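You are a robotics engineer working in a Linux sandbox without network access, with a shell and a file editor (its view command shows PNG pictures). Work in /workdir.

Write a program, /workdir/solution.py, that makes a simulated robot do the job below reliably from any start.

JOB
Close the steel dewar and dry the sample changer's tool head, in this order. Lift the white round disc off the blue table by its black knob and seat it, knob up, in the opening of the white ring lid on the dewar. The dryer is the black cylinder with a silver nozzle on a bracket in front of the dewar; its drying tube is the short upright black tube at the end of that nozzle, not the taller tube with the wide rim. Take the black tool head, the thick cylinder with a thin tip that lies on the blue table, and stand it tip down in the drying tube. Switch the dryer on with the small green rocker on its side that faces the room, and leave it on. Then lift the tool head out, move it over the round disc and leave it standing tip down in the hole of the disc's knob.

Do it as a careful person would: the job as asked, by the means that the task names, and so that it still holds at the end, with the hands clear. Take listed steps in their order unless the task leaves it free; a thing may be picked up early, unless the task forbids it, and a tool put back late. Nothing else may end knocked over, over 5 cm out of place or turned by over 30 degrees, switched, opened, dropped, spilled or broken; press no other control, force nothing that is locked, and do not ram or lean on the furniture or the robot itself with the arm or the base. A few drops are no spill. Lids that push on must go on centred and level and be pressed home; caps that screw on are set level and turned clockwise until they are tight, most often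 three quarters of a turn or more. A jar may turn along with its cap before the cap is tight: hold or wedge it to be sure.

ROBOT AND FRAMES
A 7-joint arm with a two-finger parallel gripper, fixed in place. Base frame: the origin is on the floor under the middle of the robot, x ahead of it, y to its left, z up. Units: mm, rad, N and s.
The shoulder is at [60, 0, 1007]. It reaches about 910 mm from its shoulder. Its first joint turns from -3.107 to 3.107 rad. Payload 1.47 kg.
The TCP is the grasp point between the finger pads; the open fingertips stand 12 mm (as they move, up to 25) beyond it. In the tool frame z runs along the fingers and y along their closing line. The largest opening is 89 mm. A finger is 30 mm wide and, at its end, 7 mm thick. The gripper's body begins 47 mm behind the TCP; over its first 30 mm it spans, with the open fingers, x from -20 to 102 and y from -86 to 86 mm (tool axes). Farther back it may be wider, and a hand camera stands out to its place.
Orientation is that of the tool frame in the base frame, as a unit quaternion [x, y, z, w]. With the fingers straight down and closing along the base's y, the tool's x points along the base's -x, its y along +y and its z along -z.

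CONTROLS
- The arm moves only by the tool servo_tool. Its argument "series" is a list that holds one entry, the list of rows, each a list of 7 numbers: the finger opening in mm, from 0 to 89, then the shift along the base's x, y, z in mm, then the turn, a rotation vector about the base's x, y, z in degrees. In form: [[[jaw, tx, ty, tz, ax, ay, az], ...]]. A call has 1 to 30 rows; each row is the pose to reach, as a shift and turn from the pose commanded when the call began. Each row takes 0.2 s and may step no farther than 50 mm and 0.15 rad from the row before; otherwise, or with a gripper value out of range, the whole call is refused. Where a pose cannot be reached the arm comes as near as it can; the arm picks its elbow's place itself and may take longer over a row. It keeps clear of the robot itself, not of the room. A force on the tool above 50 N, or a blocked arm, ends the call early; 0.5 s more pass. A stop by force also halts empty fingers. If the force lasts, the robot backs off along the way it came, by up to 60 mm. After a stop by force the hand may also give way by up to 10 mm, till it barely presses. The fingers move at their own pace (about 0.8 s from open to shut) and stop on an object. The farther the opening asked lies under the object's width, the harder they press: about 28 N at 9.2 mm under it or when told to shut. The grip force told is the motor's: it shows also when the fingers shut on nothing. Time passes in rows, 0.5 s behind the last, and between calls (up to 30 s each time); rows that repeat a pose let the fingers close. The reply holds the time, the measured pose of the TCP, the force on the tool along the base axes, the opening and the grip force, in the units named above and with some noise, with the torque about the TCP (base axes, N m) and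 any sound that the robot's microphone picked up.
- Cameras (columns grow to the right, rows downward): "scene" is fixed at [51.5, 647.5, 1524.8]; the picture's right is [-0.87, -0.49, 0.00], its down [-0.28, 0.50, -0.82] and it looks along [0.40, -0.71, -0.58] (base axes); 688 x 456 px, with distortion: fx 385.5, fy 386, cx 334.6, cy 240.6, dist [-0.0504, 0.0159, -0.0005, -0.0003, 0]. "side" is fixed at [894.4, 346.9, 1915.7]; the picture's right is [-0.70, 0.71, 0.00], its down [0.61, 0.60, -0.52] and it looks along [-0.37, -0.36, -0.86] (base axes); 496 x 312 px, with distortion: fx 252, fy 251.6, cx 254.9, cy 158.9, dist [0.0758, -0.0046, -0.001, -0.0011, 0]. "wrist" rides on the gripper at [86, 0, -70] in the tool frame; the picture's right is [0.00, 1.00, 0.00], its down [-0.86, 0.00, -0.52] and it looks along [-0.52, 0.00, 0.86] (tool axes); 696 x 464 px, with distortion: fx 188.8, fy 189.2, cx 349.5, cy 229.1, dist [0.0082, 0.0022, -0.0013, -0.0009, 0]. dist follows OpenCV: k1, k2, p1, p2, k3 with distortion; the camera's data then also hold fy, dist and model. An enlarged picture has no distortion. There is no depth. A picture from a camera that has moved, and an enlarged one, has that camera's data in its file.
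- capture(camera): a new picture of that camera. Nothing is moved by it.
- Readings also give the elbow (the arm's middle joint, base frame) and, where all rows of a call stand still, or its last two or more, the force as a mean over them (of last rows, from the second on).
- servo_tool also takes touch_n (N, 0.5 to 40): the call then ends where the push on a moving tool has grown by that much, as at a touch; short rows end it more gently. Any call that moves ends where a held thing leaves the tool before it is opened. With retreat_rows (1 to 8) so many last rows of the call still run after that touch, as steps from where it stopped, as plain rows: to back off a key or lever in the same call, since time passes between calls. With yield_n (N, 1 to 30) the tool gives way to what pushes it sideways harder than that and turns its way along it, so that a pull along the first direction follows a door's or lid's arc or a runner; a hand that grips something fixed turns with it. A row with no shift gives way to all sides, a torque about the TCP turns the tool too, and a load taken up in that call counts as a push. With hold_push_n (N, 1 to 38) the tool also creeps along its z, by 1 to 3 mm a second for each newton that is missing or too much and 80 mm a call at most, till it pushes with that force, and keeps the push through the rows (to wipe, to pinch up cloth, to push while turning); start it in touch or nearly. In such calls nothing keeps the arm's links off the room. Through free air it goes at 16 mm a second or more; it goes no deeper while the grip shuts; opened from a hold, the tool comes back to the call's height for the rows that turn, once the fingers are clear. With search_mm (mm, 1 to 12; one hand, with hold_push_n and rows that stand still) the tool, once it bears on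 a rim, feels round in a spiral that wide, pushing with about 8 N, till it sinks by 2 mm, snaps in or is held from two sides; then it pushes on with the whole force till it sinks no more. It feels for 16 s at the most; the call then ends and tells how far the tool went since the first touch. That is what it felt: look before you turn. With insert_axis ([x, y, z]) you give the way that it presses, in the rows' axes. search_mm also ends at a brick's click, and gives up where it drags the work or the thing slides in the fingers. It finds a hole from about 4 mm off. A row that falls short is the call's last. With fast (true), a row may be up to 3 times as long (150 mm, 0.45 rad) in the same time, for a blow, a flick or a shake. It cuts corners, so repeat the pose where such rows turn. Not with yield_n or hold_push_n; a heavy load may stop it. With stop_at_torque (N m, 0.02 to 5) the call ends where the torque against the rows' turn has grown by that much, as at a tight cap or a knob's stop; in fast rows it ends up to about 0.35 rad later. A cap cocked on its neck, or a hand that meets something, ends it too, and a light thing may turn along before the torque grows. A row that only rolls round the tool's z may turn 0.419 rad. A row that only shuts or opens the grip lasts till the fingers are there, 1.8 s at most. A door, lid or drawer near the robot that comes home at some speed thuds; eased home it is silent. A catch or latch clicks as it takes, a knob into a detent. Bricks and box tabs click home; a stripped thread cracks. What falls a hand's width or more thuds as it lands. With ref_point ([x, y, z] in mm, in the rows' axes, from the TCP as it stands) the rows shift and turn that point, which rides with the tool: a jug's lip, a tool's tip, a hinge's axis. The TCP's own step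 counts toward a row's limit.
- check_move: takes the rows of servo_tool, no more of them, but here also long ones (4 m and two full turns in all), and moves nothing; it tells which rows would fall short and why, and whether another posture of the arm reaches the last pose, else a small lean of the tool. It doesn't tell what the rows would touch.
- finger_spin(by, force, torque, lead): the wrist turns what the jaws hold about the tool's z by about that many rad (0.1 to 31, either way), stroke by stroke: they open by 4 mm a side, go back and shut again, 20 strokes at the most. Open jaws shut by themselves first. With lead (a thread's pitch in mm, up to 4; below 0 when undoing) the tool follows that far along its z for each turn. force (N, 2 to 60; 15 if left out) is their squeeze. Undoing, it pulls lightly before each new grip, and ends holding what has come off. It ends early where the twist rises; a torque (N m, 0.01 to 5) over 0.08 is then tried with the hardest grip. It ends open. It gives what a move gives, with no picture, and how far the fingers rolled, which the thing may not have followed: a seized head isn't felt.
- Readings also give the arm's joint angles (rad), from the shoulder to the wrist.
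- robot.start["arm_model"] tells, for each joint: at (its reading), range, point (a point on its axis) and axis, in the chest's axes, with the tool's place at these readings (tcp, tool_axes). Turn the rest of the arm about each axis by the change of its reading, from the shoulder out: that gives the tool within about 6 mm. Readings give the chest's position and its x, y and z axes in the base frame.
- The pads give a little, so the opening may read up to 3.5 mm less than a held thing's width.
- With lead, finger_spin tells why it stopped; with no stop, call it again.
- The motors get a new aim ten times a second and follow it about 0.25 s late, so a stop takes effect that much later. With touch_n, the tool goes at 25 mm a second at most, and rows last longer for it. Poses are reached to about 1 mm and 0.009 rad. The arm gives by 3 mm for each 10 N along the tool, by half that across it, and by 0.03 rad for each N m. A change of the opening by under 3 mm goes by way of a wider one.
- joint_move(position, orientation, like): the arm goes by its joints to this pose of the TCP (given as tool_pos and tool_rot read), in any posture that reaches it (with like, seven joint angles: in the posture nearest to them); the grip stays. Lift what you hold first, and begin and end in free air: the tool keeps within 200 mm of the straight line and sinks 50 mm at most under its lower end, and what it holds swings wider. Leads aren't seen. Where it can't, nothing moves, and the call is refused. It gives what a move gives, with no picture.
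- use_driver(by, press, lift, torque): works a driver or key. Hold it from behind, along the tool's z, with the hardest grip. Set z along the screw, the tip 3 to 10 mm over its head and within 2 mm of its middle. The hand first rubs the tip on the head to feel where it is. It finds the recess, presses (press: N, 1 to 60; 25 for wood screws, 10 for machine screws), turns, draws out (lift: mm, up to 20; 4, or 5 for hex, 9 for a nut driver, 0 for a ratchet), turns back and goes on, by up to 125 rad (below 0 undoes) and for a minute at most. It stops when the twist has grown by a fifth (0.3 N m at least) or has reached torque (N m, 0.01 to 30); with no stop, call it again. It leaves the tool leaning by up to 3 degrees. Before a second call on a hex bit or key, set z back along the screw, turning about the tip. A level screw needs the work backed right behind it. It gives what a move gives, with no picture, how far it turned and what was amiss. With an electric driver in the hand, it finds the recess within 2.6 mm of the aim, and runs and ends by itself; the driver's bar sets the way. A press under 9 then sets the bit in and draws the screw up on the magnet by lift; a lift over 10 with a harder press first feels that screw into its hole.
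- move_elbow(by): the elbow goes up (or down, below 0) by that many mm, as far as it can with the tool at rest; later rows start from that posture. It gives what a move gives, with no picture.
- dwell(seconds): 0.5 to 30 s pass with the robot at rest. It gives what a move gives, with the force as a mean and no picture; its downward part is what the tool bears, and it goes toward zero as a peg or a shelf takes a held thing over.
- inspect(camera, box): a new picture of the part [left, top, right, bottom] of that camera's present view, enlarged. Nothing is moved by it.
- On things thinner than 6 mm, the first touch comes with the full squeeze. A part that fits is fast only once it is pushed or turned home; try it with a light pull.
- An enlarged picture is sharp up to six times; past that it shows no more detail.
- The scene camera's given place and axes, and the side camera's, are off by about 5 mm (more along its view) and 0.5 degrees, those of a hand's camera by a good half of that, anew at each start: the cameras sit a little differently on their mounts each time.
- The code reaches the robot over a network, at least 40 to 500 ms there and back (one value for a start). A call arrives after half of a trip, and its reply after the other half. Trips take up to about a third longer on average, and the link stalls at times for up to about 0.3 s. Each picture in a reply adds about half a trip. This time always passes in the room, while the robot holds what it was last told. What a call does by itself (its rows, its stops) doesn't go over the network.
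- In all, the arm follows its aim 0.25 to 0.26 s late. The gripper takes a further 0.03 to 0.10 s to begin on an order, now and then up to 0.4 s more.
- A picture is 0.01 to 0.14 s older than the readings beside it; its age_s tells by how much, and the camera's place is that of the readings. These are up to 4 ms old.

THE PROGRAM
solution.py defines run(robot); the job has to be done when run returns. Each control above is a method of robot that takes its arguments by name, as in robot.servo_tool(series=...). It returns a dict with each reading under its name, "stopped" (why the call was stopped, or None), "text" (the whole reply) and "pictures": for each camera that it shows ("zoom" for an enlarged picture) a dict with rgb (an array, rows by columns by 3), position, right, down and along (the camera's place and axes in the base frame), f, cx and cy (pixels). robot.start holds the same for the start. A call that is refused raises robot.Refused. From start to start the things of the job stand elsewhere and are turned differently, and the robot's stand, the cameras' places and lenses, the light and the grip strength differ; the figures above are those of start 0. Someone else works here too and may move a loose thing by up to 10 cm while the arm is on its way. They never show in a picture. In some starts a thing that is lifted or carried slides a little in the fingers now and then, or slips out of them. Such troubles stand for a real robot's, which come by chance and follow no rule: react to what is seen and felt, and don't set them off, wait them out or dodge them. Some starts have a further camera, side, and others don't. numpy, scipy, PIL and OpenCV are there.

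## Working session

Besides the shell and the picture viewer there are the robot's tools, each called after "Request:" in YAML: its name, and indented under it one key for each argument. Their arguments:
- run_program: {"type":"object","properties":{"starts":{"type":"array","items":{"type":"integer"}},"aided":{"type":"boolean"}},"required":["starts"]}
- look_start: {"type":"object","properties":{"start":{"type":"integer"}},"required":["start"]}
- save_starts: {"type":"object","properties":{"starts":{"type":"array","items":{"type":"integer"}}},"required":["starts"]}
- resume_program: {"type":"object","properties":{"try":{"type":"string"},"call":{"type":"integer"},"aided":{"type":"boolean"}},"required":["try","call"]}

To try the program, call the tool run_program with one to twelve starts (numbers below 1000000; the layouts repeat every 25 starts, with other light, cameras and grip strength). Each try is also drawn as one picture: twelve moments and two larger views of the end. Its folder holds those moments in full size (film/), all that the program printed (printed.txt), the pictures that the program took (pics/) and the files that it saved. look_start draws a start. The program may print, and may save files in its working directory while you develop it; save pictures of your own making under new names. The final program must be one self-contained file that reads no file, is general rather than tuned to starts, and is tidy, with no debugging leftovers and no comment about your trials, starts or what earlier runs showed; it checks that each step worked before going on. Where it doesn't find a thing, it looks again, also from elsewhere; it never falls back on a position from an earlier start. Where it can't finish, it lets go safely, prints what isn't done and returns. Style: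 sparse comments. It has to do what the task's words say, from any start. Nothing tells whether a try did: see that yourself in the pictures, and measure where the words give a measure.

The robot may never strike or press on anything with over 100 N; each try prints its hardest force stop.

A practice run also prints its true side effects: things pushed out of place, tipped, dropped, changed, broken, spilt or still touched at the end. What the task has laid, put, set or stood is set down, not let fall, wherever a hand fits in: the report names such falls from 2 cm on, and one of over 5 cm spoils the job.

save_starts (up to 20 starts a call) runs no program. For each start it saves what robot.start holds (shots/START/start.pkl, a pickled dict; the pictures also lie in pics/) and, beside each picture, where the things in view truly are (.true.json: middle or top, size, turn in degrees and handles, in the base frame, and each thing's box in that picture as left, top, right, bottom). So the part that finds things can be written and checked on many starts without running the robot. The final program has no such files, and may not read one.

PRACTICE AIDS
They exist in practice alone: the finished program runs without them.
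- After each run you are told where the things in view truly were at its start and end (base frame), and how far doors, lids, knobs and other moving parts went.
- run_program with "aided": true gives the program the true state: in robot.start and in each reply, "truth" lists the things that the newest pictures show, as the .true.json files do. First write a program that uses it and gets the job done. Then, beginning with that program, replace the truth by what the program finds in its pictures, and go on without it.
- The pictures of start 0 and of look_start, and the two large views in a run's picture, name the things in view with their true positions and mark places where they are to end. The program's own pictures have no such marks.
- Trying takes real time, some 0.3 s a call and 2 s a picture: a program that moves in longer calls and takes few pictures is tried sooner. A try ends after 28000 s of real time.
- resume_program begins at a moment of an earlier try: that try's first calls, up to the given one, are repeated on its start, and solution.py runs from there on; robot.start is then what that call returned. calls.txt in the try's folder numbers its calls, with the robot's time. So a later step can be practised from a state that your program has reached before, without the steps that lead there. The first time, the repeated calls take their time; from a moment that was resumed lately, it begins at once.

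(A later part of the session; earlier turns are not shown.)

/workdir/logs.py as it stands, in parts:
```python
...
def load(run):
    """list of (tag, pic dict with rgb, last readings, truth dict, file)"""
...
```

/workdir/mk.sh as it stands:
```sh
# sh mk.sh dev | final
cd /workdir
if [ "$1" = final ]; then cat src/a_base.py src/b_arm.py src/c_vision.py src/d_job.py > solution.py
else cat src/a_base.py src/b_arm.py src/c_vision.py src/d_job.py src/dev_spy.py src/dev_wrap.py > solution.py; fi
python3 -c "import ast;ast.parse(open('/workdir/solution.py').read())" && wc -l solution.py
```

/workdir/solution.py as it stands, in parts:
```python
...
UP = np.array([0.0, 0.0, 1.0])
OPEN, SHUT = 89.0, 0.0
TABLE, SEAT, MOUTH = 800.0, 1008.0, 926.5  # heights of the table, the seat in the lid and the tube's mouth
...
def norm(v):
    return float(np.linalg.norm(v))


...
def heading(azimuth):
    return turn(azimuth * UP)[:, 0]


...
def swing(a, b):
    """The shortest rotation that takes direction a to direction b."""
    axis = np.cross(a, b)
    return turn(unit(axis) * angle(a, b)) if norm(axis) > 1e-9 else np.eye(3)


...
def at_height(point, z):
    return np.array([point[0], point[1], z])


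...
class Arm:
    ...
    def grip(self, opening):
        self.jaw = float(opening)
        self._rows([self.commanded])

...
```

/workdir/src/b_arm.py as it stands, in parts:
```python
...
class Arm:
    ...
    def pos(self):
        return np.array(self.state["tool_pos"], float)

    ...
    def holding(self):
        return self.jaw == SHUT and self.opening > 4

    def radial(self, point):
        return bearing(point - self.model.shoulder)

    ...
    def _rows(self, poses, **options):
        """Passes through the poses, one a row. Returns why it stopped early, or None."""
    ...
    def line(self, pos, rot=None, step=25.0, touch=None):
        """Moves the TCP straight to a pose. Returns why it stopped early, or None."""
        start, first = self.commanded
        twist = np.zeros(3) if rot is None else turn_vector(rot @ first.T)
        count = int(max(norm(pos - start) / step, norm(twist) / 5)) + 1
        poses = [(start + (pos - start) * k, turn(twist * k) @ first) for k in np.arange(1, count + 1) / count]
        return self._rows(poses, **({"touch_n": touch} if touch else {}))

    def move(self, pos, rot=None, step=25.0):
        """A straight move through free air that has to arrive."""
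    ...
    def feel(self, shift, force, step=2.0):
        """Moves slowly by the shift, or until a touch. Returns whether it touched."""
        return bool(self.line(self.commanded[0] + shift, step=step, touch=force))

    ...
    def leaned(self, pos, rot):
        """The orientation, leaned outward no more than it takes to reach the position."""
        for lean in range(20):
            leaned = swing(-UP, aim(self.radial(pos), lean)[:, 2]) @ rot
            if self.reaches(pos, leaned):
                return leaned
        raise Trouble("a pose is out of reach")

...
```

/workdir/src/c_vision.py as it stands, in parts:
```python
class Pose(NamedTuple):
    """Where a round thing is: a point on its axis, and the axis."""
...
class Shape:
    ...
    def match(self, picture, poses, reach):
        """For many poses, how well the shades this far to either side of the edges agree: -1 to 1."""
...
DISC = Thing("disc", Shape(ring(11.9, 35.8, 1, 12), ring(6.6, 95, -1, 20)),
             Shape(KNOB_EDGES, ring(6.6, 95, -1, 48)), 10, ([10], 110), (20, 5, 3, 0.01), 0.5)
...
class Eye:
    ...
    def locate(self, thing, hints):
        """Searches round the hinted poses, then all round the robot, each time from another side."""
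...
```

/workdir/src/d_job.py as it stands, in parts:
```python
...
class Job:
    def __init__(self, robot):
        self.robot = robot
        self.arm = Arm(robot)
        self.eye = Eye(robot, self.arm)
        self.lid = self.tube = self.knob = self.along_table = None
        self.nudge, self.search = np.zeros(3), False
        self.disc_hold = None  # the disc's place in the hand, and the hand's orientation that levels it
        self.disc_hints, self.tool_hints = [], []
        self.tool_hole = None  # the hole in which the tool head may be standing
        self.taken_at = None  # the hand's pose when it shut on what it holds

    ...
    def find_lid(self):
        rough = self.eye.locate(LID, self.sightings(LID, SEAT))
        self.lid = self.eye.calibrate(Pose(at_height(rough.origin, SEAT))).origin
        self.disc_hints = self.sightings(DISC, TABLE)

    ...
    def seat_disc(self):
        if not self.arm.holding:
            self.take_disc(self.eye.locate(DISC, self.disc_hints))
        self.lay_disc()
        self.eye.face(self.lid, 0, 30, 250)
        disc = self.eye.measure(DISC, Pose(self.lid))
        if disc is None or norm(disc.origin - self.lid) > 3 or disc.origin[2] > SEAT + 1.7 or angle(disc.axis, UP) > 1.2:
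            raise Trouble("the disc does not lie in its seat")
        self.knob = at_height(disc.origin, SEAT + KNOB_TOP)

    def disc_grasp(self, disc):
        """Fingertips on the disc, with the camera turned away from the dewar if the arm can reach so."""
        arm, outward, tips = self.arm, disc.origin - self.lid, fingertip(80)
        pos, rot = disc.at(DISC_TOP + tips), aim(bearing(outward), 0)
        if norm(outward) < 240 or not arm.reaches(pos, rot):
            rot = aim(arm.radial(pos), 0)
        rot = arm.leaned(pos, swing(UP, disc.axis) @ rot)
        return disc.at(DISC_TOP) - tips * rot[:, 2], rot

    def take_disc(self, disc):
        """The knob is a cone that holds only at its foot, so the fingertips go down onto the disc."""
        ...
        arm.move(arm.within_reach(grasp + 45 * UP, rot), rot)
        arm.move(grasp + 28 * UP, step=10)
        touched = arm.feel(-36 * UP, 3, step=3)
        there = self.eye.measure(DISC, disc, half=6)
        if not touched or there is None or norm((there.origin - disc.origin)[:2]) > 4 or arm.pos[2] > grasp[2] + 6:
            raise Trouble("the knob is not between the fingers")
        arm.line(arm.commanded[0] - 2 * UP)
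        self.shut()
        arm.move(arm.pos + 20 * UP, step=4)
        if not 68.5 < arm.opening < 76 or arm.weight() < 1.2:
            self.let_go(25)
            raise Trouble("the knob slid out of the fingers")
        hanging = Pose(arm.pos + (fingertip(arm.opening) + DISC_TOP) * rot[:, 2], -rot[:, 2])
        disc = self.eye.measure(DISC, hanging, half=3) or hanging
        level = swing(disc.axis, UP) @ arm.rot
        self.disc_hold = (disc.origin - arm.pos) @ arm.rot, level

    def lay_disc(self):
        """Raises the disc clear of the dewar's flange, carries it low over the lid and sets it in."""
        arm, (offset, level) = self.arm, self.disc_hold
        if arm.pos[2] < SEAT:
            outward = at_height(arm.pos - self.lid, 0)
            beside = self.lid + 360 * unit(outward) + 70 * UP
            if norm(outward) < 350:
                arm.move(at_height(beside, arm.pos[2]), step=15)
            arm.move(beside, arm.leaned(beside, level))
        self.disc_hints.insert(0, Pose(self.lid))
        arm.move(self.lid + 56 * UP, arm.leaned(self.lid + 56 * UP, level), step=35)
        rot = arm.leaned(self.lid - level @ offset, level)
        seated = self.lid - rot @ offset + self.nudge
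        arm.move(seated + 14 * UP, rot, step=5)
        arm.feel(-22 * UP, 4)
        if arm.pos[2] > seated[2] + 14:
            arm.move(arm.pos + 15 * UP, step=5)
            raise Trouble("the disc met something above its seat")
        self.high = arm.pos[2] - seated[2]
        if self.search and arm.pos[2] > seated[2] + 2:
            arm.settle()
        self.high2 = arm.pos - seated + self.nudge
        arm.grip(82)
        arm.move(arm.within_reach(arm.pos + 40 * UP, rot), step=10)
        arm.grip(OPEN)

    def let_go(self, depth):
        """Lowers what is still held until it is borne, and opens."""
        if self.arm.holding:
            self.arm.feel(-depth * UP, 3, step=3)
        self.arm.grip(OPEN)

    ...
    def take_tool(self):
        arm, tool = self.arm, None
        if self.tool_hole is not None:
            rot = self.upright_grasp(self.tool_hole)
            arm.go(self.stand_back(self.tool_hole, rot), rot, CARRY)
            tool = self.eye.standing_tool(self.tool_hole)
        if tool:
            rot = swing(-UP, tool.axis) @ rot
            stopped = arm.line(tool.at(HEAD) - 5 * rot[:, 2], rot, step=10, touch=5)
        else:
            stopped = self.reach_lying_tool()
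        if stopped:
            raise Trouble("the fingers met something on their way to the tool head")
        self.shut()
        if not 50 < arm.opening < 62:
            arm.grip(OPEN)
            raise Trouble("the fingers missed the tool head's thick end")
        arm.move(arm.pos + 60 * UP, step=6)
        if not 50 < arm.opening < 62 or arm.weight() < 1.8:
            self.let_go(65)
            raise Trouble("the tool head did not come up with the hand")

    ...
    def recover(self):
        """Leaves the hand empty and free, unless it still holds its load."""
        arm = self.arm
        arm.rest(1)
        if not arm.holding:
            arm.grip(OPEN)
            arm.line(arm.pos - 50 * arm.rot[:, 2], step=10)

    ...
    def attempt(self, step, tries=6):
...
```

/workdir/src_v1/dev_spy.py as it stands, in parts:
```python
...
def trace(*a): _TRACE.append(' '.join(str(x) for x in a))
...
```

```bash
cd /workdir && cat > sh.py <<'EOF'
import re,sys
run,a,b=sys.argv[1],int(sys.argv[2]),int(sys.argv[3]); on=False
for l in open('runs/'+run+'/trace.txt'):
    m=re.match(r'#(\d+)',l)
    if m: on=a<=int(m.group(1))<=b
    if on:
        l=l.rstrip().replace('stopped in row','STOP').replace('the force on the tool changed by as much as was asked; the commanded po','touch').replace(', ',' ')
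        if 'q' not in sys.argv[4:]: l=re.sub(r' q=\[.*?\]','',l)
        if 't' not in sys.argv[4:]: l=l.split('| tool head')[0]
        print(l[:175])
EOF
python3 sh.py 023_start19 111 124; python3 sh.py 023_start19 180 188;  python3 sh.py 023_start19 18 24; python3 - <<'EOF'
import pickle,numpy as np
for run in ('023_start12','023_start19'):
    L=pickle.load(open('/workdir/runs/'+run+'/log.pkl','rb'))
    print(run,'grip',max(e['out'].get('gripper_force',0) for e in L))
    for i,e in enumerate(L):
        o=e['out']
        if e['tag']=='take_disc' and o.get('gripper_force',0)>10 and L[i-1]['out'].get('gripper_force',0)<10:
            print(i,'touch z',L[i-3]['out']['tool_pos'][2],'pressed',L[i-1]['out']['tool_pos'][2],L[i-1]['out']['ft_force'][2],'shut',o['tool_pos'][2],o['ft_force'],o['opening'],'lift',L[i+1]['out']['opening'],L[i+1]['out']['ft_force'][2])
EOF
```

```text
#111 servo t=184 p=[430.1 -270.3 1059.7] F=[0.5 0.1 -0.1] o=79.7
#112 servo t=187 p=[430.5 -270.9 1031.6] F=[0.0 0.1 1.4] o=79.7 STOP 13: touch
#113 inspect measure-disc | round disc [430.0 -271.0 1023.0] t0 y175.0 
      BEST measure q=0.70 [430.0 -270.2 1007.9] tilt 0.5 az -32
#114 servo t=188 p=[430.1 -270.4 1031.5] F=[0.3 -0.9 2.7] o=80.0
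#115 servo t=190 p=[430.4 -271.0 1034.3] F=[-1.0 -1.7 8.0] o=70.8
#116 servo t=192 p=[431.5 -270.0 1064.1] F=[1.2 2.0 17.7] o=26.7
#117 joint t=193 p=[431.0 -271.3 1063.3] F=[-1.6 1.4 13.5] o=0.0
#118 servo t=194 p=[430.9 -271.2 1063.2] F=[-2.9 3.9 26.1] o=0.0
!! seat_disc after call 118: the arm fell short of a pose
>> recover
#119 dwell t=196 p=[430.9 -271.2 1063.2] F=[-3.6 2.8 26.4] o=0.0
#120 servo t=198 p=[431.4 -271.5 1062.7] F=[-0.9 -0.4 0.0] o=88.9
#121 servo t=200 p=[429.8 -271.6 1094.8] F=[-0.1 -0.5 0.2] o=88.9
>> seat_disc
>> locate-disc
#122 servo t=201 p=[430.3 -270.5 1160.2] F=[0.9 0.8 -0.5] o=88.9
#123 joint t=204 p=[353.0 -212.8 1213.8] F=[-0.5 0.3 0.5] o=88.9
#124 capture locate-disc | round disc [430.0 -270.0 1023.0] t0 y176.0 
#180 servo t=280 p=[428.5 -267.1 1031.8] F=[0.1 0.1 0.9] o=79.2 STOP 12: touch
#181 inspect measure-disc | round disc [428.0 -268.0 1023.0] t0 y175.0 
      BEST measure q=0.70 [428.3 -267.6 1008.0] tilt 0.4 az -32
#182 servo t=281 p=[428.6 -267.1 1031.7] F=[-1.1 0.9 2.1] o=80.2
#183 servo t=283 p=[428.3 -268.1 1034.5] F=[-1.0 -0.2 8.3] o=70.6
#184 servo t=285 p=[427.5 -268.6 1054.8] F=[0.1 0.6 -2.4] o=70.6
#185 dwell t=286 p=[427.6 -268.5 1054.6] F=[0.9 -0.2 -2.8] o=70.6
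#186 inspect measure-disc | round disc [427.0 -268.0 1043.0] t0 y176.0 
      BEST measure q=0.54 [427.5 -267.9 1028.4] tilt 0.7 az -21
>> lay_disc
#187 servo t=289 p=[427.7 -268.9 1064.1] F=[0.3 -0.9 -0.3] o=0.0 STOP 1: the held thing left the tool; the commanded pose is now the measured one
!! seat_disc after call 187: a move was stopped: STOP 1: the held thing left the tool; the commanded pose is now the measured one
>> recover
#188 dwell t=290 p=[427.7 -269.0 1064.3] F=[-0.5 0.0 0.2] o=0.0
#18 servo t=35 p=[450.6 118.2 913.1] F=[0.2 0.0 -0.2] o=79.7
#19 inspect measure-disc | round disc [451.0 119.0 815.0] t0 y174.0 
      BEST measure q=1.00 [451.1 119.5 800.1] tilt 0.1 az 102
#20 servo t=38 p=[451.2 119.0 867.8] F=[-0.4 -0.1 0.3] o=79.7
#21 servo t=39 p=[451.2 119.2 851.2] F=[0.3 -0.4 -0.2] o=79.7
#22 servo t=42 p=[451.6 119.3 823.4] F=[-0.3 -0.2 0.7] o=79.7 STOP 12: touch
#23 inspect measure-disc | round disc [430.0 212.0 815.0] t0 y174.0 
      BEST measure q=0.00
!! seat_disc after call 23: the knob is not between the fingers
>> recover
#24 dwell t=44 p=[451.6 119.3 823.4] F=[-0.1 0.2 0.5] o=79.7
023_start12 grip 28.4
25 touch z 823.9 pressed 823.7 3.7 shut 826.5 [-0.6, -1.0, 8.4] 70.6 lift 70.6 -3.0
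50 touch z 1031.9 pressed 1031.7 3.2 shut 1034.4 [-0.4, -0.3, 6.6] 70.8 lift 70.8 -3.2
77 touch z 1036.0 pressed 1035.8 3.4 shut 1038.3 [-1.4, -0.8, 7.9] 70.7 lift 70.7 -2.7
105 touch z 1031.7 pressed 1031.5 3.4 shut 1034.8 [-0.9, 0.8, 6.6] 70.6 lift 70.6 -3.2
132 touch z 1038.5 pressed 1038.5 2.6 shut 1041.5 [-0.4, -0.5, 7.0] 70.1 lift 70.1 -2.9
157 touch z 1031.7 pressed 1032.0 2.6 shut 1034.8 [1.7, 0.5, 6.9] 70.2 lift 70.2 -3.1
181 touch z 1031.9 pressed 1031.8 2.9 shut 1034.9 [-0.6, -0.6, 6.9] 70.5 lift 70.5 -2.2
220 touch z 1031.6 pressed 1031.6 2.9 shut 1034.5 [0.5, 0.1, 5.5] 70.4 lift 70.4 -2.6
245 touch z 1031.6 pressed 1031.5 2.8 shut 1034.5 [1.1, -1.0, 7.0] 70.8 lift 42.2 11.0
023_start19 grip 24.6
40 touch z 823.8 pressed 823.5 3.6 shut 826.5 [-5.1, -1.0, 10.7] 70.7 lift 70.7 -2.9
65 touch z 1031.6 pressed 1031.5 3.0 shut 1034.5 [-0.1, -0.2, 7.3] 70.9 lift 70.9 -0.5
89 touch z 1031.7 pressed 1031.6 3.1 shut 1034.4 [-0.8, -0.7, 8.2] 71.1 lift 71.1 -2.3
115 touch z 1031.6 pressed 1031.5 2.7 shut 1034.3 [-1.0, -1.7, 8.0] 70.8 lift 26.7 17.7
117 touch z 1031.5 pressed 1064.1 17.7 shut 1063.3 [-1.6, 1.4, 13.5] 0.0 lift 0.0 26.1
134 touch z 1031.6 pressed 1031.5 2.7 shut 1034.3 [-0.8, 0.0, 7.3] 70.9 lift 70.9 -2.6
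159 touch z 1031.8 pressed 1031.7 2.3 shut 1034.5 [-0.7, -0.5, 8.1] 70.4 lift 70.4 -3.3
183 touch z 1031.8 pressed 1031.7 2.1 shut 1034.5 [-1.0, -0.2, 8.3] 70.6 lift 70.6 -2.4
202 touch z 1031.7 pressed 1031.6 3.5 shut 1034.5 [-1.3, -0.3, 8.0] 70.9 lift 70.9 -2.5
229 touch z 1035.6 pressed 1035.6 2.6 shut 1038.4 [-2.5, -0.6, 7.9] 70.8 lift 70.8 -2.9
254 touch z 1031.6 pressed 1031.5 3.0 shut 1034.4 [0.8, 0.1, 7.4] 70.9 lift 70.9 -2.6
278 touch z 1031.7 pressed 1031.5 3.3 shut 1034.6 [0.0, -1.3, 7.4] 70.6 lift 70.6 -2.0
303 touch z 1031.6 pressed 1031.5 4.3 shut 1034.5 [-1.5, 0.1, 7.7] 70.4 lift 70.4 -3.1
327 touch z 1031.6 pressed 1031.5 3.1 shut 1034.7 [-0.8, 0.1, 8.0] 70.6 lift 70.6 -2.6
```

```bash
cd /workdir && python3 - <<'EOF'
def sub(f,a,b):
    s=open(f).read(); assert s.count(a)==1,(f,a,s.count(a)); open(f,'w').write(s.replace(a,b))
B,C,D='src/b_arm.py','src/c_vision.py','src/d_job.py'
sub(B,"self.opening > 4","50 < self.opening < 76")
sub(D,"arm.move(arm.pos + 20 * UP, step=4)","arm.line(arm.pos + 20 * UP, step=4)")
sub(D,"arm.move(arm.pos + 60 * UP, step=6)","arm.line(arm.pos + 60 * UP, step=6)")
sub(D,'''        if self.arm.holding:
            self.arm.feel(-depth''','''        if self.arm.jaw == SHUT and self.arm.opening > 4:
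            self.arm.feel(-depth''')
sub(D,"rot = arm.leaned(pos, swing(UP, disc.axis) @ rot)","rot = arm.leaned(pos + 25 * UP, swing(UP, disc.axis) @ rot)")
sub(D,"self.lid - rot @ offset + self.nudge","self.lid - rot @ offset")
sub(D,'''        self.high = arm.pos[2] - seated[2]
        if self.search and arm''','''        if arm''')
sub(D,"        self.high2 = arm.pos - seated + self.nudge\n","")
sub(D,"        self.nudge, self.search = np.zeros(3), False\n","")
sub(D,"norm(disc.origin - self.lid) > 3 or disc.origin[2] > SEAT + 1.7","norm(disc.origin - self.lid) > 7 or disc.origin[2] > SEAT + 1.7")
EOF
cat > src/exp6.py <<'EOF'

def _run(robot):
    job = Job(robot); arm = job.arm; T = robot.truth
    job.find_lid()
    job.attempt(job.seat_disc)
    def inhand():
        robot.inspect(camera='wrist', box=[300, 150, 400, 250]); t = T['round disc']
        return arm.pos[2] - t['centre'][2]
    res = {'gentle': [], 'brisk': [], 'side': []}
    for k in range(24):
        mode = list(res)[k % 3]
        while not arm.holding:
            try: job.take_disc(job.eye.locate(DISC, [Pose(job.lid)]))
            except Trouble as e: res.setdefault('x', []) if 0 else print('take', str(e)[:40]); job.recover()
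        p, r = arm.commanded; z0 = inhand(); t = np.arange(1, 31)
        d = {'gentle': np.outer(5 * (1 - np.cos(2 * np.pi * t / 30)), UP), 'brisk': np.outer(25 * (t % 2), UP), 'side': np.outer(30 * (t % 2), heading(arm.radial(p) + 90))}[mode]
        s = arm._rows([(p + x, r) for x in d])
        if s or not arm.holding: res[mode].append('L' + (s or '')[14:17]); job.recover(); continue
        res[mode].append('%.0f' % (inhand() - z0))
    for m in res: print(m, *res[m])
EOF
sh mk.sh dev && cat src/exp6.py >> solution.py
```

```text
903 solution.py
```

Request:
run_program:
  starts: [2,4,19,9]
  aided: true

```text
start 2: the program ran to its end; ended at 369 s after 162 calls; force stops 0; side effects: disc is still touched; picture: runs/024_start2/film.png
truly, at the start (base frame, mm): round disc middle [288.0, 515.0, 815.0], turned -36.0 degrees; ring lid seat top [528.0, 291.0, 1008.0], turned -45.0 degrees; tool head middle [56.0, 724.0, 825.0], turned -45.0 degrees; drying tube top [628.0, -154.0, 882.0], turned -45.0 degrees; dryer switch middle [491.0, -71.0, 863.0], turned to 12.0 degrees (shut 12.0, open -12.0); disc port top [288.0, 515.0, 786.0], turned -36.0 degrees; ring lid middle [528.0, 291.0, 1005.0], turned -45.0 degrees
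truly, at the end (base frame, mm): round disc middle [520.0, 312.0, 1051.0], turned -33.0 degrees; ring lid seat top [530.0, 290.0, 1008.0], turned -45.0 degrees; tool head middle [56.0, 724.0, 825.0], turned -45.0 degrees; drying tube top [628.0, -154.0, 882.0], turned -45.0 degrees; disc port top [518.0, 315.0, 1021.0], turned -33.0 degrees; ring lid middle [530.0, 290.0, 1005.0], turned -45.0 degrees; small spot lamp middle [540.0, 589.0, 943.0], turned -45.0 degrees; spot lamp lead middle [487.0, 572.0, 883.0]; goniometer turntable middle [721.0, 618.0, 994.0], turned to 0.0 degrees (shut -16.0, open 16.0); right shutter lamp middle [406.0, 652.0, 885.0], turned -45.0 degrees; right mirror knob middle [564.0, 701.0, 1033.0], turned to 40.0 degrees (shut -150.0, open 150.0)
truly, parts that move: dryer switch turns from 12 (shut) to -12 (open) degrees: 12 at the start, 12 to 12 on the way, 12 at the end; right mirror knob turns from -150 (shut) to 150 (open) degrees: 40 at the start, 40 to 40 on the way, 40 at the end; yellow cable tag turns from -70 (shut) to 70 (open) degrees: 0 at the start, 0 to 0 on the way, 0 at the end; cream cable tag turns from -70 (shut) to 70 (open) degrees: -0 at the start, -0 to -0 on the way, -0 at the end; left mirror knob turns from -150 (shut) to 150 (open) degrees: 0 at the start, 0 to 0 on the way, 0 at the end; goniometer turntable turns from -16 (shut) to 16 (open) degrees: 0 at the start, 0 to 0 on the way, 0 at the end
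gentle -0 0 0 0 -0 0 -0 0
brisk 1 0 0 -0 1 3 5 L 6:
side 0 -0 -1 -0 -0 L 19 -4 1

start 4: the program ran to its end; ended at 316 s after 161 calls; force stops 0; side effects: none; picture: runs/024_start4/film.png
truly, at the start (base frame, mm): round disc middle [242.0, 647.0, 815.0], turned -149.0 degrees; ring lid seat top [528.0, 362.0, 1008.0], turned -45.0 degrees; tool head middle [56.0, 795.0, 825.0], turned -45.0 degrees; drying tube top [628.0, -84.0, 882.0], turned -45.0 degrees; disc port top [242.0, 647.0, 786.0], turned -149.0 degrees; ring lid middle [528.0, 362.0, 1005.0], turned -45.0 degrees
truly, at the end (base frame, mm): round disc middle [522.0, 380.0, 1031.0], turned -148.0 degrees; ring lid seat top [530.0, 360.0, 1008.0], turned -45.0 degrees; tool head middle [56.0, 795.0, 825.0], turned -45.0 degrees; drying tube top [628.0, -84.0, 882.0], turned -45.0 degrees; disc port top [520.0, 384.0, 1001.0], turned -148.0 degrees; ring lid middle [530.0, 360.0, 1005.0], turned -45.0 degrees; blue sample puck middle [600.0, 340.0, 862.0], turned -45.0 degrees; small spot lamp middle [540.0, 660.0, 943.0], turned -45.0 degrees; spot lamp lead middle [487.0, 642.0, 883.0]; goniometer turntable middle [721.0, 689.0, 994.0], turned to 0.0 degrees (shut -16.0, open 16.0); right mirror knob middle [564.0, 772.0, 1033.0], turned to 40.0 degrees (shut -150.0, open 150.0); right shutter lamp middle [406.0, 723.0, 885.0], turned -45.0 degrees
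truly, parts that move: dryer switch turns from 12 (shut) to -12 (open) degrees: 12 at the start, 12 to 12 on the way, 12 at the end; left mirror knob turns from -150 (shut) to 150 (open) degrees: 0 at the start, 0 to 0 on the way, 0 at the end; right mirror knob turns from -150 (shut) to 150 (open) degrees: 40 at the start, 40 to 40 on the way, 40 at the end; cream cable tag turns from -70 (shut) to 70 (open) degrees: -0 at the start, -0 to -0 on the way, -0 at the end; yellow cable tag turns from -70 (shut) to 70 (open) degrees: 0 at the start, 0 to 0 on the way, 0 at the end; goniometer turntable turns from -16 (shut) to 16 (open) degrees: 0 at the start, 0 to 0 on the way, 0 at the end
gentle 1 -0 0 0 0 0 -0 0
brisk 2 L 13 6 5 -0 0 0 4
side -0 2 -2 -3 1 L 22 0 L 6:

start 19: the program ran to its end; ended at 430 s after 249 calls; force stops 0; side effects: none; picture: runs/024_start19/film.png
truly, at the start (base frame, mm): round disc middle [451.0, 119.0, 815.0], turned 174.0 degrees; ring lid seat top [429.0, -268.0, 1008.0], turned -90.0 degrees; tool head middle [402.0, 372.0, 825.0], turned -90.0 degrees; drying tube top [185.0, -654.0, 882.0], turned -90.0 degrees; dryer switch middle [147.0, -498.0, 863.0], turned to 12.0 degrees (shut 12.0, open -12.0); disc port top [451.0, 119.0, 786.0], turned 174.0 degrees; ring lid middle [429.0, -268.0, 1005.0], turned -90.0 degrees; green sample puck middle [495.0, -228.0, 862.0], turned -90.0 degrees; blue sample puck middle [465.0, -334.0, 862.0], turned -90.0 degrees; yellow cable tag middle [431.0, -98.0, 825.0], turned to 0.0 degrees (shut -70.0, open 70.0); small spot lamp middle [648.0, -66.0, 943.0], turned -90.0 degrees
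truly, at the end (base frame, mm): round disc middle [464.0, -221.0, 1034.0], turned -176.0 degrees; ring lid seat top [428.0, -270.0, 1008.0], turned -91.0 degrees; tool head middle [402.0, 372.0, 825.0], turned -90.0 degrees; drying tube top [185.0, -654.0, 882.0], turned -90.0 degrees; disc port top [464.0, -221.0, 1004.0], turned -176.0 degrees; ring lid middle [428.0, -270.0, 1005.0], turned -91.0 degrees; white sample pin middle [477.0, -317.0, 881.0], turned -90.0 degrees; blue sample puck middle [465.0, -334.0, 862.0], turned -90.0 degrees; yellow cable tag middle [431.0, -98.0, 825.0], turned to 0.0 degrees (shut -70.0, open 70.0); small spot lamp middle [648.0, -66.0, 943.0], turned -90.0 degrees; spot lamp lead middle [599.0, -41.0, 883.0]; goniometer turntable middle [797.0, -174.0, 994.0], turned to 0.0 degrees (shut -16.0, open 16.0); right mirror knob middle [745.0, -4.0, 1033.0], turned to 40.0 degrees (shut -150.0, open 150.0); right shutter lamp middle [599.0, 74.0, 885.0], turned -90.0 degrees
truly, parts that move: dryer switch turns from 12 (shut) to -12 (open) degrees: 12 at the start, 12 to 12 on the way, 12 at the end; yellow cable tag turns from -70 (shut) to 70 (open) degrees: 0 at the start, 0 to 0 on the way, 0 at the end; right mirror knob turns from -150 (shut) to 150 (open) degrees: 40 at the start, 40 to 40 on the way, 40 at the end; left mirror knob turns from -150 (shut) to 150 (open) degrees: 0 at the start, 0 to 0 on the way, 0 at the end; cream cable tag turns from -70 (shut) to 70 (open) degrees: -0 at the start, -0 to -0 on the way, -0 at the end; goniometer turntable turns from -16 (shut) to 16 (open) degrees: 0 at the start, 0 to 0 on the way, 0 at the end
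seat disc: a move was stopped: stopped in row 7: the held thing left the tool; the commanded pose is now the measured one
seat disc: the knob is not between the fingers
gentle 0 -0 L 29 1 0 2 1 -0
brisk 1 L 11 1 1 1 1 L 9: 2
side 0 9 -2 L 26 10 L 20 -0 L 8:

start 9: the program ran to its end; ended at 380 s after 213 calls; force stops 0; side effects: disc is still touched; picture: runs/024_start9/film.png
truly, at the start (base frame, mm): round disc middle [271.0, 550.0, 815.0], turned 157.0 degrees; ring lid seat top [528.0, 291.0, 1008.0], turned -45.0 degrees; tool head middle [56.0, 724.0, 825.0], turned -45.0 degrees; drying tube top [628.0, -154.0, 882.0], turned -45.0 degrees; disc port top [271.0, 550.0, 786.0], turned 157.0 degrees
truly, at the end (base frame, mm): round disc middle [527.0, 296.0, 1037.0], turned 160.0 degrees; ring lid seat top [526.0, 293.0, 1008.0], turned -45.0 degrees; tool head middle [56.0, 724.0, 825.0], turned -45.0 degrees; drying tube top [628.0, -154.0, 882.0], turned -45.0 degrees; disc port top [529.0, 292.0, 1008.0], turned 160.0 degrees; ring lid middle [526.0, 293.0, 1005.0], turned -45.0 degrees; blue sample puck middle [600.0, 270.0, 862.0], turned -45.0 degrees; small spot lamp middle [540.0, 589.0, 943.0], turned -45.0 degrees; spot lamp lead middle [487.0, 572.0, 883.0]; goniometer turntable middle [721.0, 618.0, 994.0], turned to 0.0 degrees (shut -16.0, open 16.0); right shutter lamp middle [406.0, 652.0, 885.0], turned -45.0 degrees; right mirror knob middle [564.0, 701.0, 1033.0], turned to 40.0 degrees (shut -150.0, open 150.0); arm power plug middle [809.0, 55.0, 816.0], turned -112.0 degrees
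truly, parts that move: yellow cable tag turns from -70 (shut) to 70 (open) degrees: 0 at the start, 0 to 0 on the way, 0 at the end; dryer switch turns from 12 (shut) to -12 (open) degrees: 12 at the start, 12 to 12 on the way, 12 at the end; right mirror knob turns from -150 (shut) to 150 (open) degrees: 40 at the start, 40 to 40 on the way, 40 at the end; cream cable tag turns from -70 (shut) to 70 (open) degrees: -0 at the start, -0 to -0 on the way, -0 at the end; goniometer turntable turns from -16 (shut) to 16 (open) degrees: 0 at the start, 0 to 0 on the way, 0 at the end
take the knob slid out of the fingers
gentle -0 0 L 3: 2 -0 0 0 -1
brisk 2 0 1 L 9: L 29 L 30 -0 0
side -1 7 7 0 -0 1 1 8
```

```bash
cd /workdir && cat > src/exp7.py <<'EOF'

def _run(robot):
    job = Job(robot); arm = job.arm; T = robot.truth
    job.find_lid()
    job.attempt(job.seat_disc)
    def inhand():
        robot.inspect(camera='wrist', box=[300, 150, 400, 250]); t = T['round disc']
        return arm.pos[2] - t['centre'][2]
    res = {'smooth480': [], 'abrupt240': [], 'smooth200': []}
    for k in range(30):
        mode = list(res)[k % 3]
        while not arm.holding:
            try: job.take_disc(job.eye.locate(DISC, [Pose(job.lid)])); arm.move(at_height(job.lid, 1062), step=3)
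            except Trouble as e: print('take', str(e)[:40]); job.recover()
        p, r = arm.commanded; z0 = inhand(); t = np.arange(1, 31); side = heading(arm.radial(p) + 90)
        d = {'smooth480': np.outer(60 * (1 - np.cos(2 * np.pi * t / 15)), side), 'abrupt240': np.outer(8 * (t % 2), side), 'smooth200': np.outer(50 * (1 - np.cos(2 * np.pi * t / 30)), side)}[mode]
        s = arm._rows([(p + x, r) for x in d])
        if s or not arm.holding: res[mode].append('L' + (s or '')[14:17]); job.recover(); continue
        z = inhand(); res[mode].append('%.0f' % (z - z0))
        if z > 13.4: arm.feel(-40 * UP, 3, step=3); arm.grip(82); arm.move(arm.pos + 40 * UP); arm.grip(OPEN)
    for m in res: print(m, *res[m])
EOF
sh mk.sh dev && cat src/exp7.py >> solution.py
```

```text
903 solution.py
```

Request:
run_program:
  starts: [2,19,9,6]
  aided: true

```text
start 2: the program ran to its end; ended at 357 s after 147 calls; force stops 0; side effects: disc is still touched; picture: runs/025_start2/film.png
truly, at the start (base frame, mm): round disc middle [288.0, 515.0, 815.0], turned -36.0 degrees; ring lid seat top [528.0, 291.0, 1008.0], turned -45.0 degrees; tool head middle [56.0, 724.0, 825.0], turned -45.0 degrees; drying tube top [628.0, -154.0, 882.0], turned -45.0 degrees; dryer switch middle [491.0, -71.0, 863.0], turned to 12.0 degrees (shut 12.0, open -12.0); disc port top [288.0, 515.0, 786.0], turned -36.0 degrees; ring lid middle [528.0, 291.0, 1005.0], turned -45.0 degrees
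truly, at the end (base frame, mm): round disc middle [528.0, 290.0, 1049.0], turned -36.0 degrees; ring lid seat top [530.0, 293.0, 1008.0], turned -45.0 degrees; tool head middle [56.0, 724.0, 825.0], turned -45.0 degrees; drying tube top [628.0, -154.0, 882.0], turned -45.0 degrees; disc port top [528.0, 290.0, 1019.0], turned -36.0 degrees; ring lid middle [530.0, 293.0, 1005.0], turned -45.0 degrees; small spot lamp middle [540.0, 589.0, 943.0], turned -45.0 degrees; spot lamp lead middle [487.0, 572.0, 883.0]; goniometer turntable middle [721.0, 618.0, 994.0], turned to 0.0 degrees (shut -16.0, open 16.0); right shutter lamp middle [406.0, 652.0, 885.0], turned -45.0 degrees; right mirror knob middle [564.0, 701.0, 1033.0], turned to 40.0 degrees (shut -150.0, open 150.0); arm power plug middle [809.0, 55.0, 816.0], turned -112.0 degrees
truly, parts that move: dryer switch turns from 12 (shut) to -12 (open) degrees: 12 at the start, 12 to 12 on the way, 12 at the end; right mirror knob turns from -150 (shut) to 150 (open) degrees: 40 at the start, 40 to 40 on the way, 40 at the end; yellow cable tag turns from -70 (shut) to 70 (open) degrees: 0 at the start, 0 to 0 on the way, 0 at the end; cream cable tag turns from -70 (shut) to 70 (open) degrees: -0 at the start, -0 to -0 on the way, -0 at the end; left mirror knob turns from -150 (shut) to 150 (open) degrees: 0 at the start, 0 to 0 on the way, 0 at the end; goniometer turntable turns from -16 (shut) to 16 (open) degrees: 0 at the start, 0 to 0 on the way, 0 at the end
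smooth480 1 -1 -0 0 -0 1 -0 -0 -1 0
abrupt240 1 -0 -0 0 -0 0 0 0 0 -0
smooth200 -0 0 0 -0 -0 -0 -0 0 0 -0

start 19: the program ran to its end; ended at 399 s after 205 calls; force stops 0; side effects: none; picture: runs/025_start19/film.png
truly, at the start (base frame, mm): round disc middle [451.0, 119.0, 815.0], turned 174.0 degrees; ring lid seat top [429.0, -268.0, 1008.0], turned -90.0 degrees; tool head middle [402.0, 372.0, 825.0], turned -90.0 degrees; drying tube top [185.0, -654.0, 882.0], turned -90.0 degrees; dryer switch middle [147.0, -498.0, 863.0], turned to 12.0 degrees (shut 12.0, open -12.0); disc port top [451.0, 119.0, 786.0], turned 174.0 degrees; ring lid middle [429.0, -268.0, 1005.0], turned -90.0 degrees; green sample puck middle [495.0, -228.0, 862.0], turned -90.0 degrees; blue sample puck middle [465.0, -334.0, 862.0], turned -90.0 degrees; yellow cable tag middle [431.0, -98.0, 825.0], turned to 0.0 degrees (shut -70.0, open 70.0); small spot lamp middle [648.0, -66.0, 943.0], turned -90.0 degrees
truly, at the end (base frame, mm): round disc middle [476.0, -190.0, 1034.0], turned 167.0 degrees; ring lid seat top [429.0, -270.0, 1008.0], turned -88.0 degrees; tool head middle [402.0, 372.0, 825.0], turned -90.0 degrees; drying tube top [185.0, -654.0, 882.0], turned -90.0 degrees; disc port top [476.0, -190.0, 1004.0], turned 167.0 degrees; ring lid middle [429.0, -270.0, 1005.0], turned -88.0 degrees; white sample pin middle [477.0, -317.0, 881.0], turned -90.0 degrees; green sample pin middle [485.0, -341.0, 881.0], turned -90.0 degrees; red sample pin middle [465.0, -355.0, 881.0], turned -90.0 degrees; blue sample puck middle [465.0, -334.0, 862.0], turned -90.0 degrees; small spot lamp middle [648.0, -66.0, 943.0], turned -90.0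 degrees; yellow cable tag middle [431.0, -98.0, 825.0], turned to 0.0 degrees (shut -70.0, open 70.0); spot lamp lead middle [599.0, -41.0, 883.0]; goniometer turntable middle [797.0, -174.0, 994.0], turned to 0.0 degrees (shut -16.0, open 16.0); right mirror knob middle [745.0, -4.0, 1033.0], turned to 40.0 degrees (shut -150.0, open 150.0); right shutter lamp middle [599.0, 74.0, 885.0], turned -90.0 degrees
truly, parts that move: dryer switch turns from 12 (shut) to -12 (open) degrees: 12 at the start, 12 to 12 on the way, 12 at the end; yellow cable tag turns from -70 (shut) to 70 (open) degrees: 0 at the start, 0 to 0 on the way, 0 at the end; right mirror knob turns from -150 (shut) to 150 (open) degrees: 40 at the start, 40 to 40 on the way, 40 at the end; left mirror knob turns from -150 (shut) to 150 (open) degrees: 0 at the start, 0 to 0 on the way, 0 at the end; cream cable tag turns from -70 (shut) to 70 (open) degrees: -0 at the start, -0 to -0 on the way, -0 at the end; goniometer turntable turns from -16 (shut) to 16 (open) degrees: 0 at the start, 0 to 0 on the way, 0 at the end
take a move was stopped: stopped in row 11: t
smooth480 0 -0 0 9 L 14 0 0 1 -0 0
abrupt240 0 -1 0 0 1 -1 -0 -1 1 0
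smooth200 -0 2 -0 1 -0 0 0 -0 -0 L 11

start 9: the program ran to its end; ended at 390 s after 227 calls; force stops 1, the hardest at 60 N; side effects: disc is still touched; picture: runs/025_start9/film.png
truly, at the start (base frame, mm): round disc middle [271.0, 550.0, 815.0], turned 157.0 degrees; ring lid seat top [528.0, 291.0, 1008.0], turned -45.0 degrees; tool head middle [56.0, 724.0, 825.0], turned -45.0 degrees; drying tube top [628.0, -154.0, 882.0], turned -45.0 degrees; disc port top [271.0, 550.0, 786.0], turned 157.0 degrees
truly, at the end (base frame, mm): round disc middle [528.0, 291.0, 1051.0], turned 160.0 degrees; ring lid seat top [526.0, 293.0, 1008.0], turned -45.0 degrees; tool head middle [56.0, 724.0, 825.0], turned -45.0 degrees; drying tube top [628.0, -154.0, 882.0], turned -45.0 degrees; disc port top [528.0, 291.0, 1021.0], turned 160.0 degrees; ring lid middle [526.0, 293.0, 1005.0], turned -45.0 degrees; blue sample puck middle [600.0, 270.0, 862.0], turned -45.0 degrees; small spot lamp middle [540.0, 589.0, 943.0], turned -45.0 degrees; spot lamp lead middle [487.0, 572.0, 883.0]; goniometer turntable middle [721.0, 618.0, 994.0], turned to 0.0 degrees (shut -16.0, open 16.0); right shutter lamp middle [406.0, 652.0, 885.0], turned -45.0 degrees; right mirror knob middle [564.0, 701.0, 1033.0], turned to 40.0 degrees (shut -150.0, open 150.0); arm power plug middle [809.0, 55.0, 816.0], turned -112.0 degrees
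truly, parts that move: yellow cable tag turns from -70 (shut) to 70 (open) degrees: 0 at the start, 0 to 0 on the way, 0 at the end; dryer switch turns from 12 (shut) to -12 (open) degrees: 12 at the start, 12 to 12 on the way, 12 at the end; right mirror knob turns from -150 (shut) to 150 (open) degrees: 40 at the start, 40 to 40 on the way, 40 at the end; cream cable tag turns from -70 (shut) to 70 (open) degrees: -0 at the start, -0 to -0 on the way, -0 at the end; goniometer turntable turns from -16 (shut) to 16 (open) degrees: 0 at the start, 0 to 0 on the way, 0 at the end
smooth480 1 1 0 0 0 L 20 11 0 0 1
abrupt240 -0 -0 0 0 -0 -1 -0 -0 0 -1
smooth200 11 0 8 -1 1 0 1 0 -1 0

start 6: the program ran to its end; ended at 446 s after 255 calls; force stops 0; side effects: disc is still touched; picture: runs/025_start6/film.png
truly, at the start (base frame, mm): round disc middle [284.0, 627.0, 815.0], turned -123.0 degrees; ring lid seat top [563.0, 326.0, 1008.0], turned -45.0 degrees; tool head middle [91.0, 760.0, 825.0], turned -45.0 degrees; drying tube top [664.0, -119.0, 882.0], turned -45.0 degrees; disc port top [284.0, 627.0, 786.0], turned -123.0 degrees; ring lid middle [563.0, 326.0, 1005.0], turned -45.0 degrees
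truly, at the end (base frame, mm): round disc middle [562.0, 326.0, 1049.0], turned -124.0 degrees; ring lid seat top [563.0, 326.0, 1008.0], turned -45.0 degrees; tool head middle [91.0, 760.0, 825.0], turned -45.0 degrees; drying tube top [664.0, -119.0, 882.0], turned -45.0 degrees; disc port top [562.0, 326.0, 1019.0], turned -124.0 degrees; ring lid middle [563.0, 326.0, 1005.0], turned -45.0 degrees; blue sample puck middle [636.0, 305.0, 862.0], turned -45.0 degrees; small spot lamp middle [575.0, 624.0, 943.0], turned -45.0 degrees; spot lamp lead middle [523.0, 607.0, 883.0]; goniometer turntable middle [757.0, 653.0, 994.0], turned to 0.0 degrees (shut -16.0, open 16.0); right shutter lamp middle [442.0, 688.0, 885.0], turned -45.0 degrees; right mirror knob middle [600.0, 737.0, 1033.0], turned to 40.0 degrees (shut -150.0, open 150.0); arm power plug middle [844.0, 91.0, 816.0], turned -112.0 degrees
truly, parts that move: dryer switch turns from 12 (shut) to -12 (open) degrees: 12 at the start, 12 to 12 on the way, 12 at the end; left mirror knob turns from -150 (shut) to 150 (open) degrees: 0 at the start, 0 to 0 on the way, 0 at the end; right mirror knob turns from -150 (shut) to 150 (open) degrees: 40 at the start, 40 to 40 on the way, 40 at the end; cream cable tag turns from -70 (shut) to 70 (open) degrees: -0 at the start, -0 to -0 on the way, -0 at the end; yellow cable tag turns from -70 (shut) to 70 (open) degrees: 0 at the start, 0 to 0 on the way, 0 at the end; goniometer turntable turns from -16 (shut) to 16 (open) degrees: 0 at the start, 0 to 0 on the way, 0 at the end
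take the knob slid out of the fingers
smooth480 0 -0 L 20 L 30 2 -0 0 L 5: 1 -0
abrupt240 0 -0 1 0 -0 0 L 11 10 0 -0
smooth200 1 1 -0 -0 0 -0 -0 0 0 -1
```

```bash
cd /workdir && python3 - <<'EOF'
import pickle,numpy as np
from scipy.spatial.transform import Rotation as R
for run in ('025_start2','025_start19','025_start9','025_start6'):
    L=pickle.load(open('/workdir/runs/'+run+'/log.pkl','rb'))
    print(run,'grip',max(e['out'].get('gripper_force',0) for e in L)); out=[];last=None
    for i,e in enumerate(L):
        o=e['out']
        if 'left the tool' in (o.get('stopped') or ''): out.append('LOST')
        if e['tag']=='take_disc' and o.get('gripper_force',0)>10 and L[i-1]['out'].get('gripper_force',0)<10: out.append('\n  GRIP')
        if e['call']=='inspect' and e['tag']=='start':
            t={t['name']:t for t in o.get('truth',[])}['round disc']
            p=np.array(e['last']['tool_pos']);r=R.from_quat(e['last']['tool_rot']).as_matrix()
            c=(np.array(t['centre'])-p)@r
            s='%.1f/%.1f'%(c[2],e['last']['opening'])
            if s!=last: out.append(s)
            last=s
    print(*out)
EOF
grep -n "stopped" runs/025_start9/calls.txt | grep -v "as much as" | cut -c1-220 | head; grep -n "50 N\|force on the tool" runs/025_start9/trace.txt | grep -v "as much" | cut -c1-250
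```

```text
025_start2 grip 28.1

  GRIP 
  GRIP 11.9/70.8 12.6/70.5 13.2/70.5 13.1/70.5 12.5/70.5 13.5/70.5 13.0/70.5 13.1/70.5 12.8/70.5 12.4/70.5 12.8/70.5 13.2/70.5 13.1/70.5 12.9/70.5 12.5/70.5 12.1/70.5 12.7/70.5 12.5/70.5 12.3/70.5 12.6/70.5 12.3/70.5 12.2/70.5 12.7/70.5 12.9/70.5 12.3/70.5 12.4/70.5 12.7/70.5 12.9/70.5 12.6/70.5 12.3/70.5
025_start19 grip 24.4

  GRIP 
  GRIP 11.4/70.8 11.5/70.8 11.8/70.8 11.5/70.8 11.4/70.8 10.7/70.8 12.5/70.5 12.8/70.5 12.5/70.5 21.8/62.6 
  GRIP 10.6/70.6 10.7/70.6 11.4/70.6 LOST 
  GRIP LOST 
  GRIP 11.3/71.1 12.5/70.7 12.2/70.7 12.8/70.7 11.7/70.7 12.0/70.7 12.4/70.7 12.0/70.7 12.3/70.7 13.2/70.7 13.1/70.7 12.6/70.7 12.0/70.7 11.9/70.7 12.7/70.7 12.2/70.7 12.6/70.7 12.7/70.7 LOST
025_start9 grip 28.4

  GRIP 
  GRIP 11.1/70.9 12.0/70.4 11.7/70.4 22.6/62.4 
  GRIP 11.6/70.3 12.6/70.3 12.5/70.3 12.6/70.3 12.9/70.3 13.1/70.3 21.1/63.2 
  GRIP 11.2/70.1 11.6/70.1 11.7/70.1 10.7/70.1 11.0/70.1 10.7/70.1 11.4/70.1 23.9/61.5 23.0/61.5 
  GRIP 11.1/70.8 11.3/70.8 22.5/62.3 
  GRIP 10.8/70.4 10.6/70.4 11.3/70.4 11.7/70.4 11.6/70.4 10.6/70.4 10.9/70.4 11.3/70.4 10.7/70.4 11.5/70.4 10.9/70.4 11.3/70.4
025_start6 grip 28.5

  GRIP 
  GRIP 10.7/70.3 11.2/70.3 12.6/70.3 12.4/70.3 12.1/70.3 12.8/70.3 LOST 
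  GRIP 11.4/70.4 12.8/70.4 12.6/70.4 LOST 
  GRIP 11.4/70.6 10.9/70.6 12.4/70.4 12.3/70.4 12.5/70.4 12.3/70.4 12.6/70.4 12.5/70.4 LOST 
  GRIP 11.6/70.4 11.2/70.4 LOST 
  GRIP 
  GRIP 11.9/70.0 21.5/63.0 
  GRIP 10.6/70.9 10.9/70.9 12.0/70.4 12.4/70.4 12.7/70.4 12.4/70.4 13.4/70.4 12.9/70.4 12.3/70.4
175:#143 servo t=243 p=[523.6, 297.6, 1075.6] F=[1.2, -4.4, 2.2] o=61.5 q=[0.55, 0.27, 0.06, 1.4, -0.08, 1.48, 0.12] stopped in row 20: the force on the tool passed its limit at 60 N (the readings are from a 
```

```bash
cd /workdir && cat > grips.py <<'EOF'
import pickle,numpy as np,glob,sys
from scipy.spatial.transform import Rotation as R
rows=[]
for run in sorted(sum([glob.glob('runs/'+a+'*') for a in sys.argv[1:]],[])):
    try: L=pickle.load(open(run+'/log.pkl','rb'))
    except Exception: continue
    T={};g=None
    for i,e in enumerate(L):
        o=e['out']; T.update({t['name']:t for t in o.get('truth',[]) if e['pics']})
        if 'opening' not in o: continue
        if g is None and o['gripper_force']>10 and 69<o['opening']<73:
            r=R.from_quat(o['tool_rot']).as_matrix(); t=T['round disc']
            c=(np.array(t['centre'])-o['tool_pos'])@r
            g=dict(run=run[5:],yaw=(t['yaw']-np.degrees(np.arctan2(r[1,0],r[0,0])))%360,o=o['opening'],x=c[0],F=o['gripper_force'],t=o['t'],p=np.array(o['tool_pos']),d=0,os=[o['opening']]); continue
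        if g:
            dt=o['t']-L[i-1]['out'].get('t',e['last']['t'])
            step=np.linalg.norm(np.array(o['tool_pos'])-g['p']); g['p']=np.array(o['tool_pos'])
            if e['tag']=='start' and dt>6 and step<8: step={'024':560,'025':307}.get(g['run'][:3],0)
            g['d']+=step
            if o['opening']>75 or o['opening']<68.5:
                g['end']='ok' if o['opening']>75 else 'EVENT'; rows.append(g); g=None
            elif o['opening']!=g['os'][-1]: g['os'].append(o['opening'])
    if g: g['end']='ok'; rows.append(g)
pickle.dump(rows,open('/tmp/grips.pkl','wb'))
import cv2
im=np.full((760,1200,3),255,np.uint8)
for k,P in enumerate((360,30,22.5,15)):
    for g in rows:
        cv2.circle(im,(int(20+1160*(g['yaw']%P)/P),int(190*k+20+(71.3-g['o'])*110)),int(2+np.sqrt(g['d'])/8),(0,0,255) if g['end']=='EVENT' else (0,150,0),1)
    cv2.line(im,(0,190*k),(1200,190*k),(0,0,0)); cv2.putText(im,str(P),(2,190*k+15),0,.5,(0,0,0))
cv2.imwrite('/tmp/m.png',im)
print(len(rows),sum(g['end']=='EVENT' for g in rows),sum(g['d'] for g in rows))
y=np.radians([g['yaw'] for g in rows]);o=np.array([g['o'] for g in rows])
print([(n,round(abs(np.mean((o-o.mean())*np.exp(1j*n*y))),2)) for n in (6,8,10,12,14,16,18,20,24,28,32,36,40,48)])
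EOF
python3 grips.py 018 019 020 021 023 024 025
```

```text
Traceback (most recent call last):
  File "/workdir/grips.py", line 12, in <module>
    r=R.from_quat(o['tool_rot']).as_matrix(); t=T['round disc']
                                                ~^^^^^^^^^^^^^^
KeyError: 'round disc'
```

View /tmp/m.png

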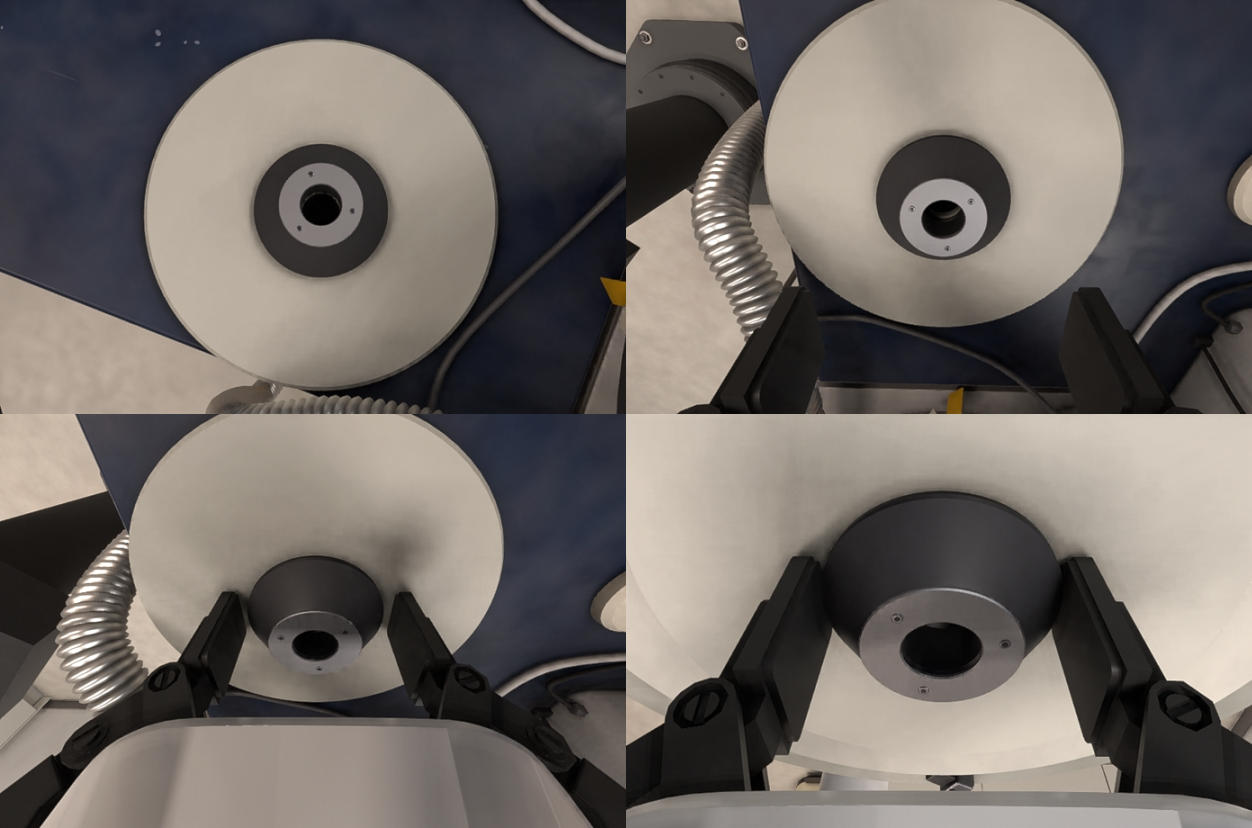

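```bash
cd /workdir && python3 grips.py 018 019 020 023 024 025
```

```text
98 42 40100.78834413657
[(6, np.float64(0.04)), (8, np.float64(0.06)), (10, np.float64(0.05)), (12, np.float64(0.03)), (14, np.float64(0.07)), (16, np.float64(0.06)), (18, np.float64(0.01)), (20, np.float64(0.05)), (24, np.float64(0.15)), (28, np.float64(0.04)), (32, np.float64(0.06)), (36, np.float64(0.03)), (40, np.float64(0.07)), (48, np.float64(0.09))]
```

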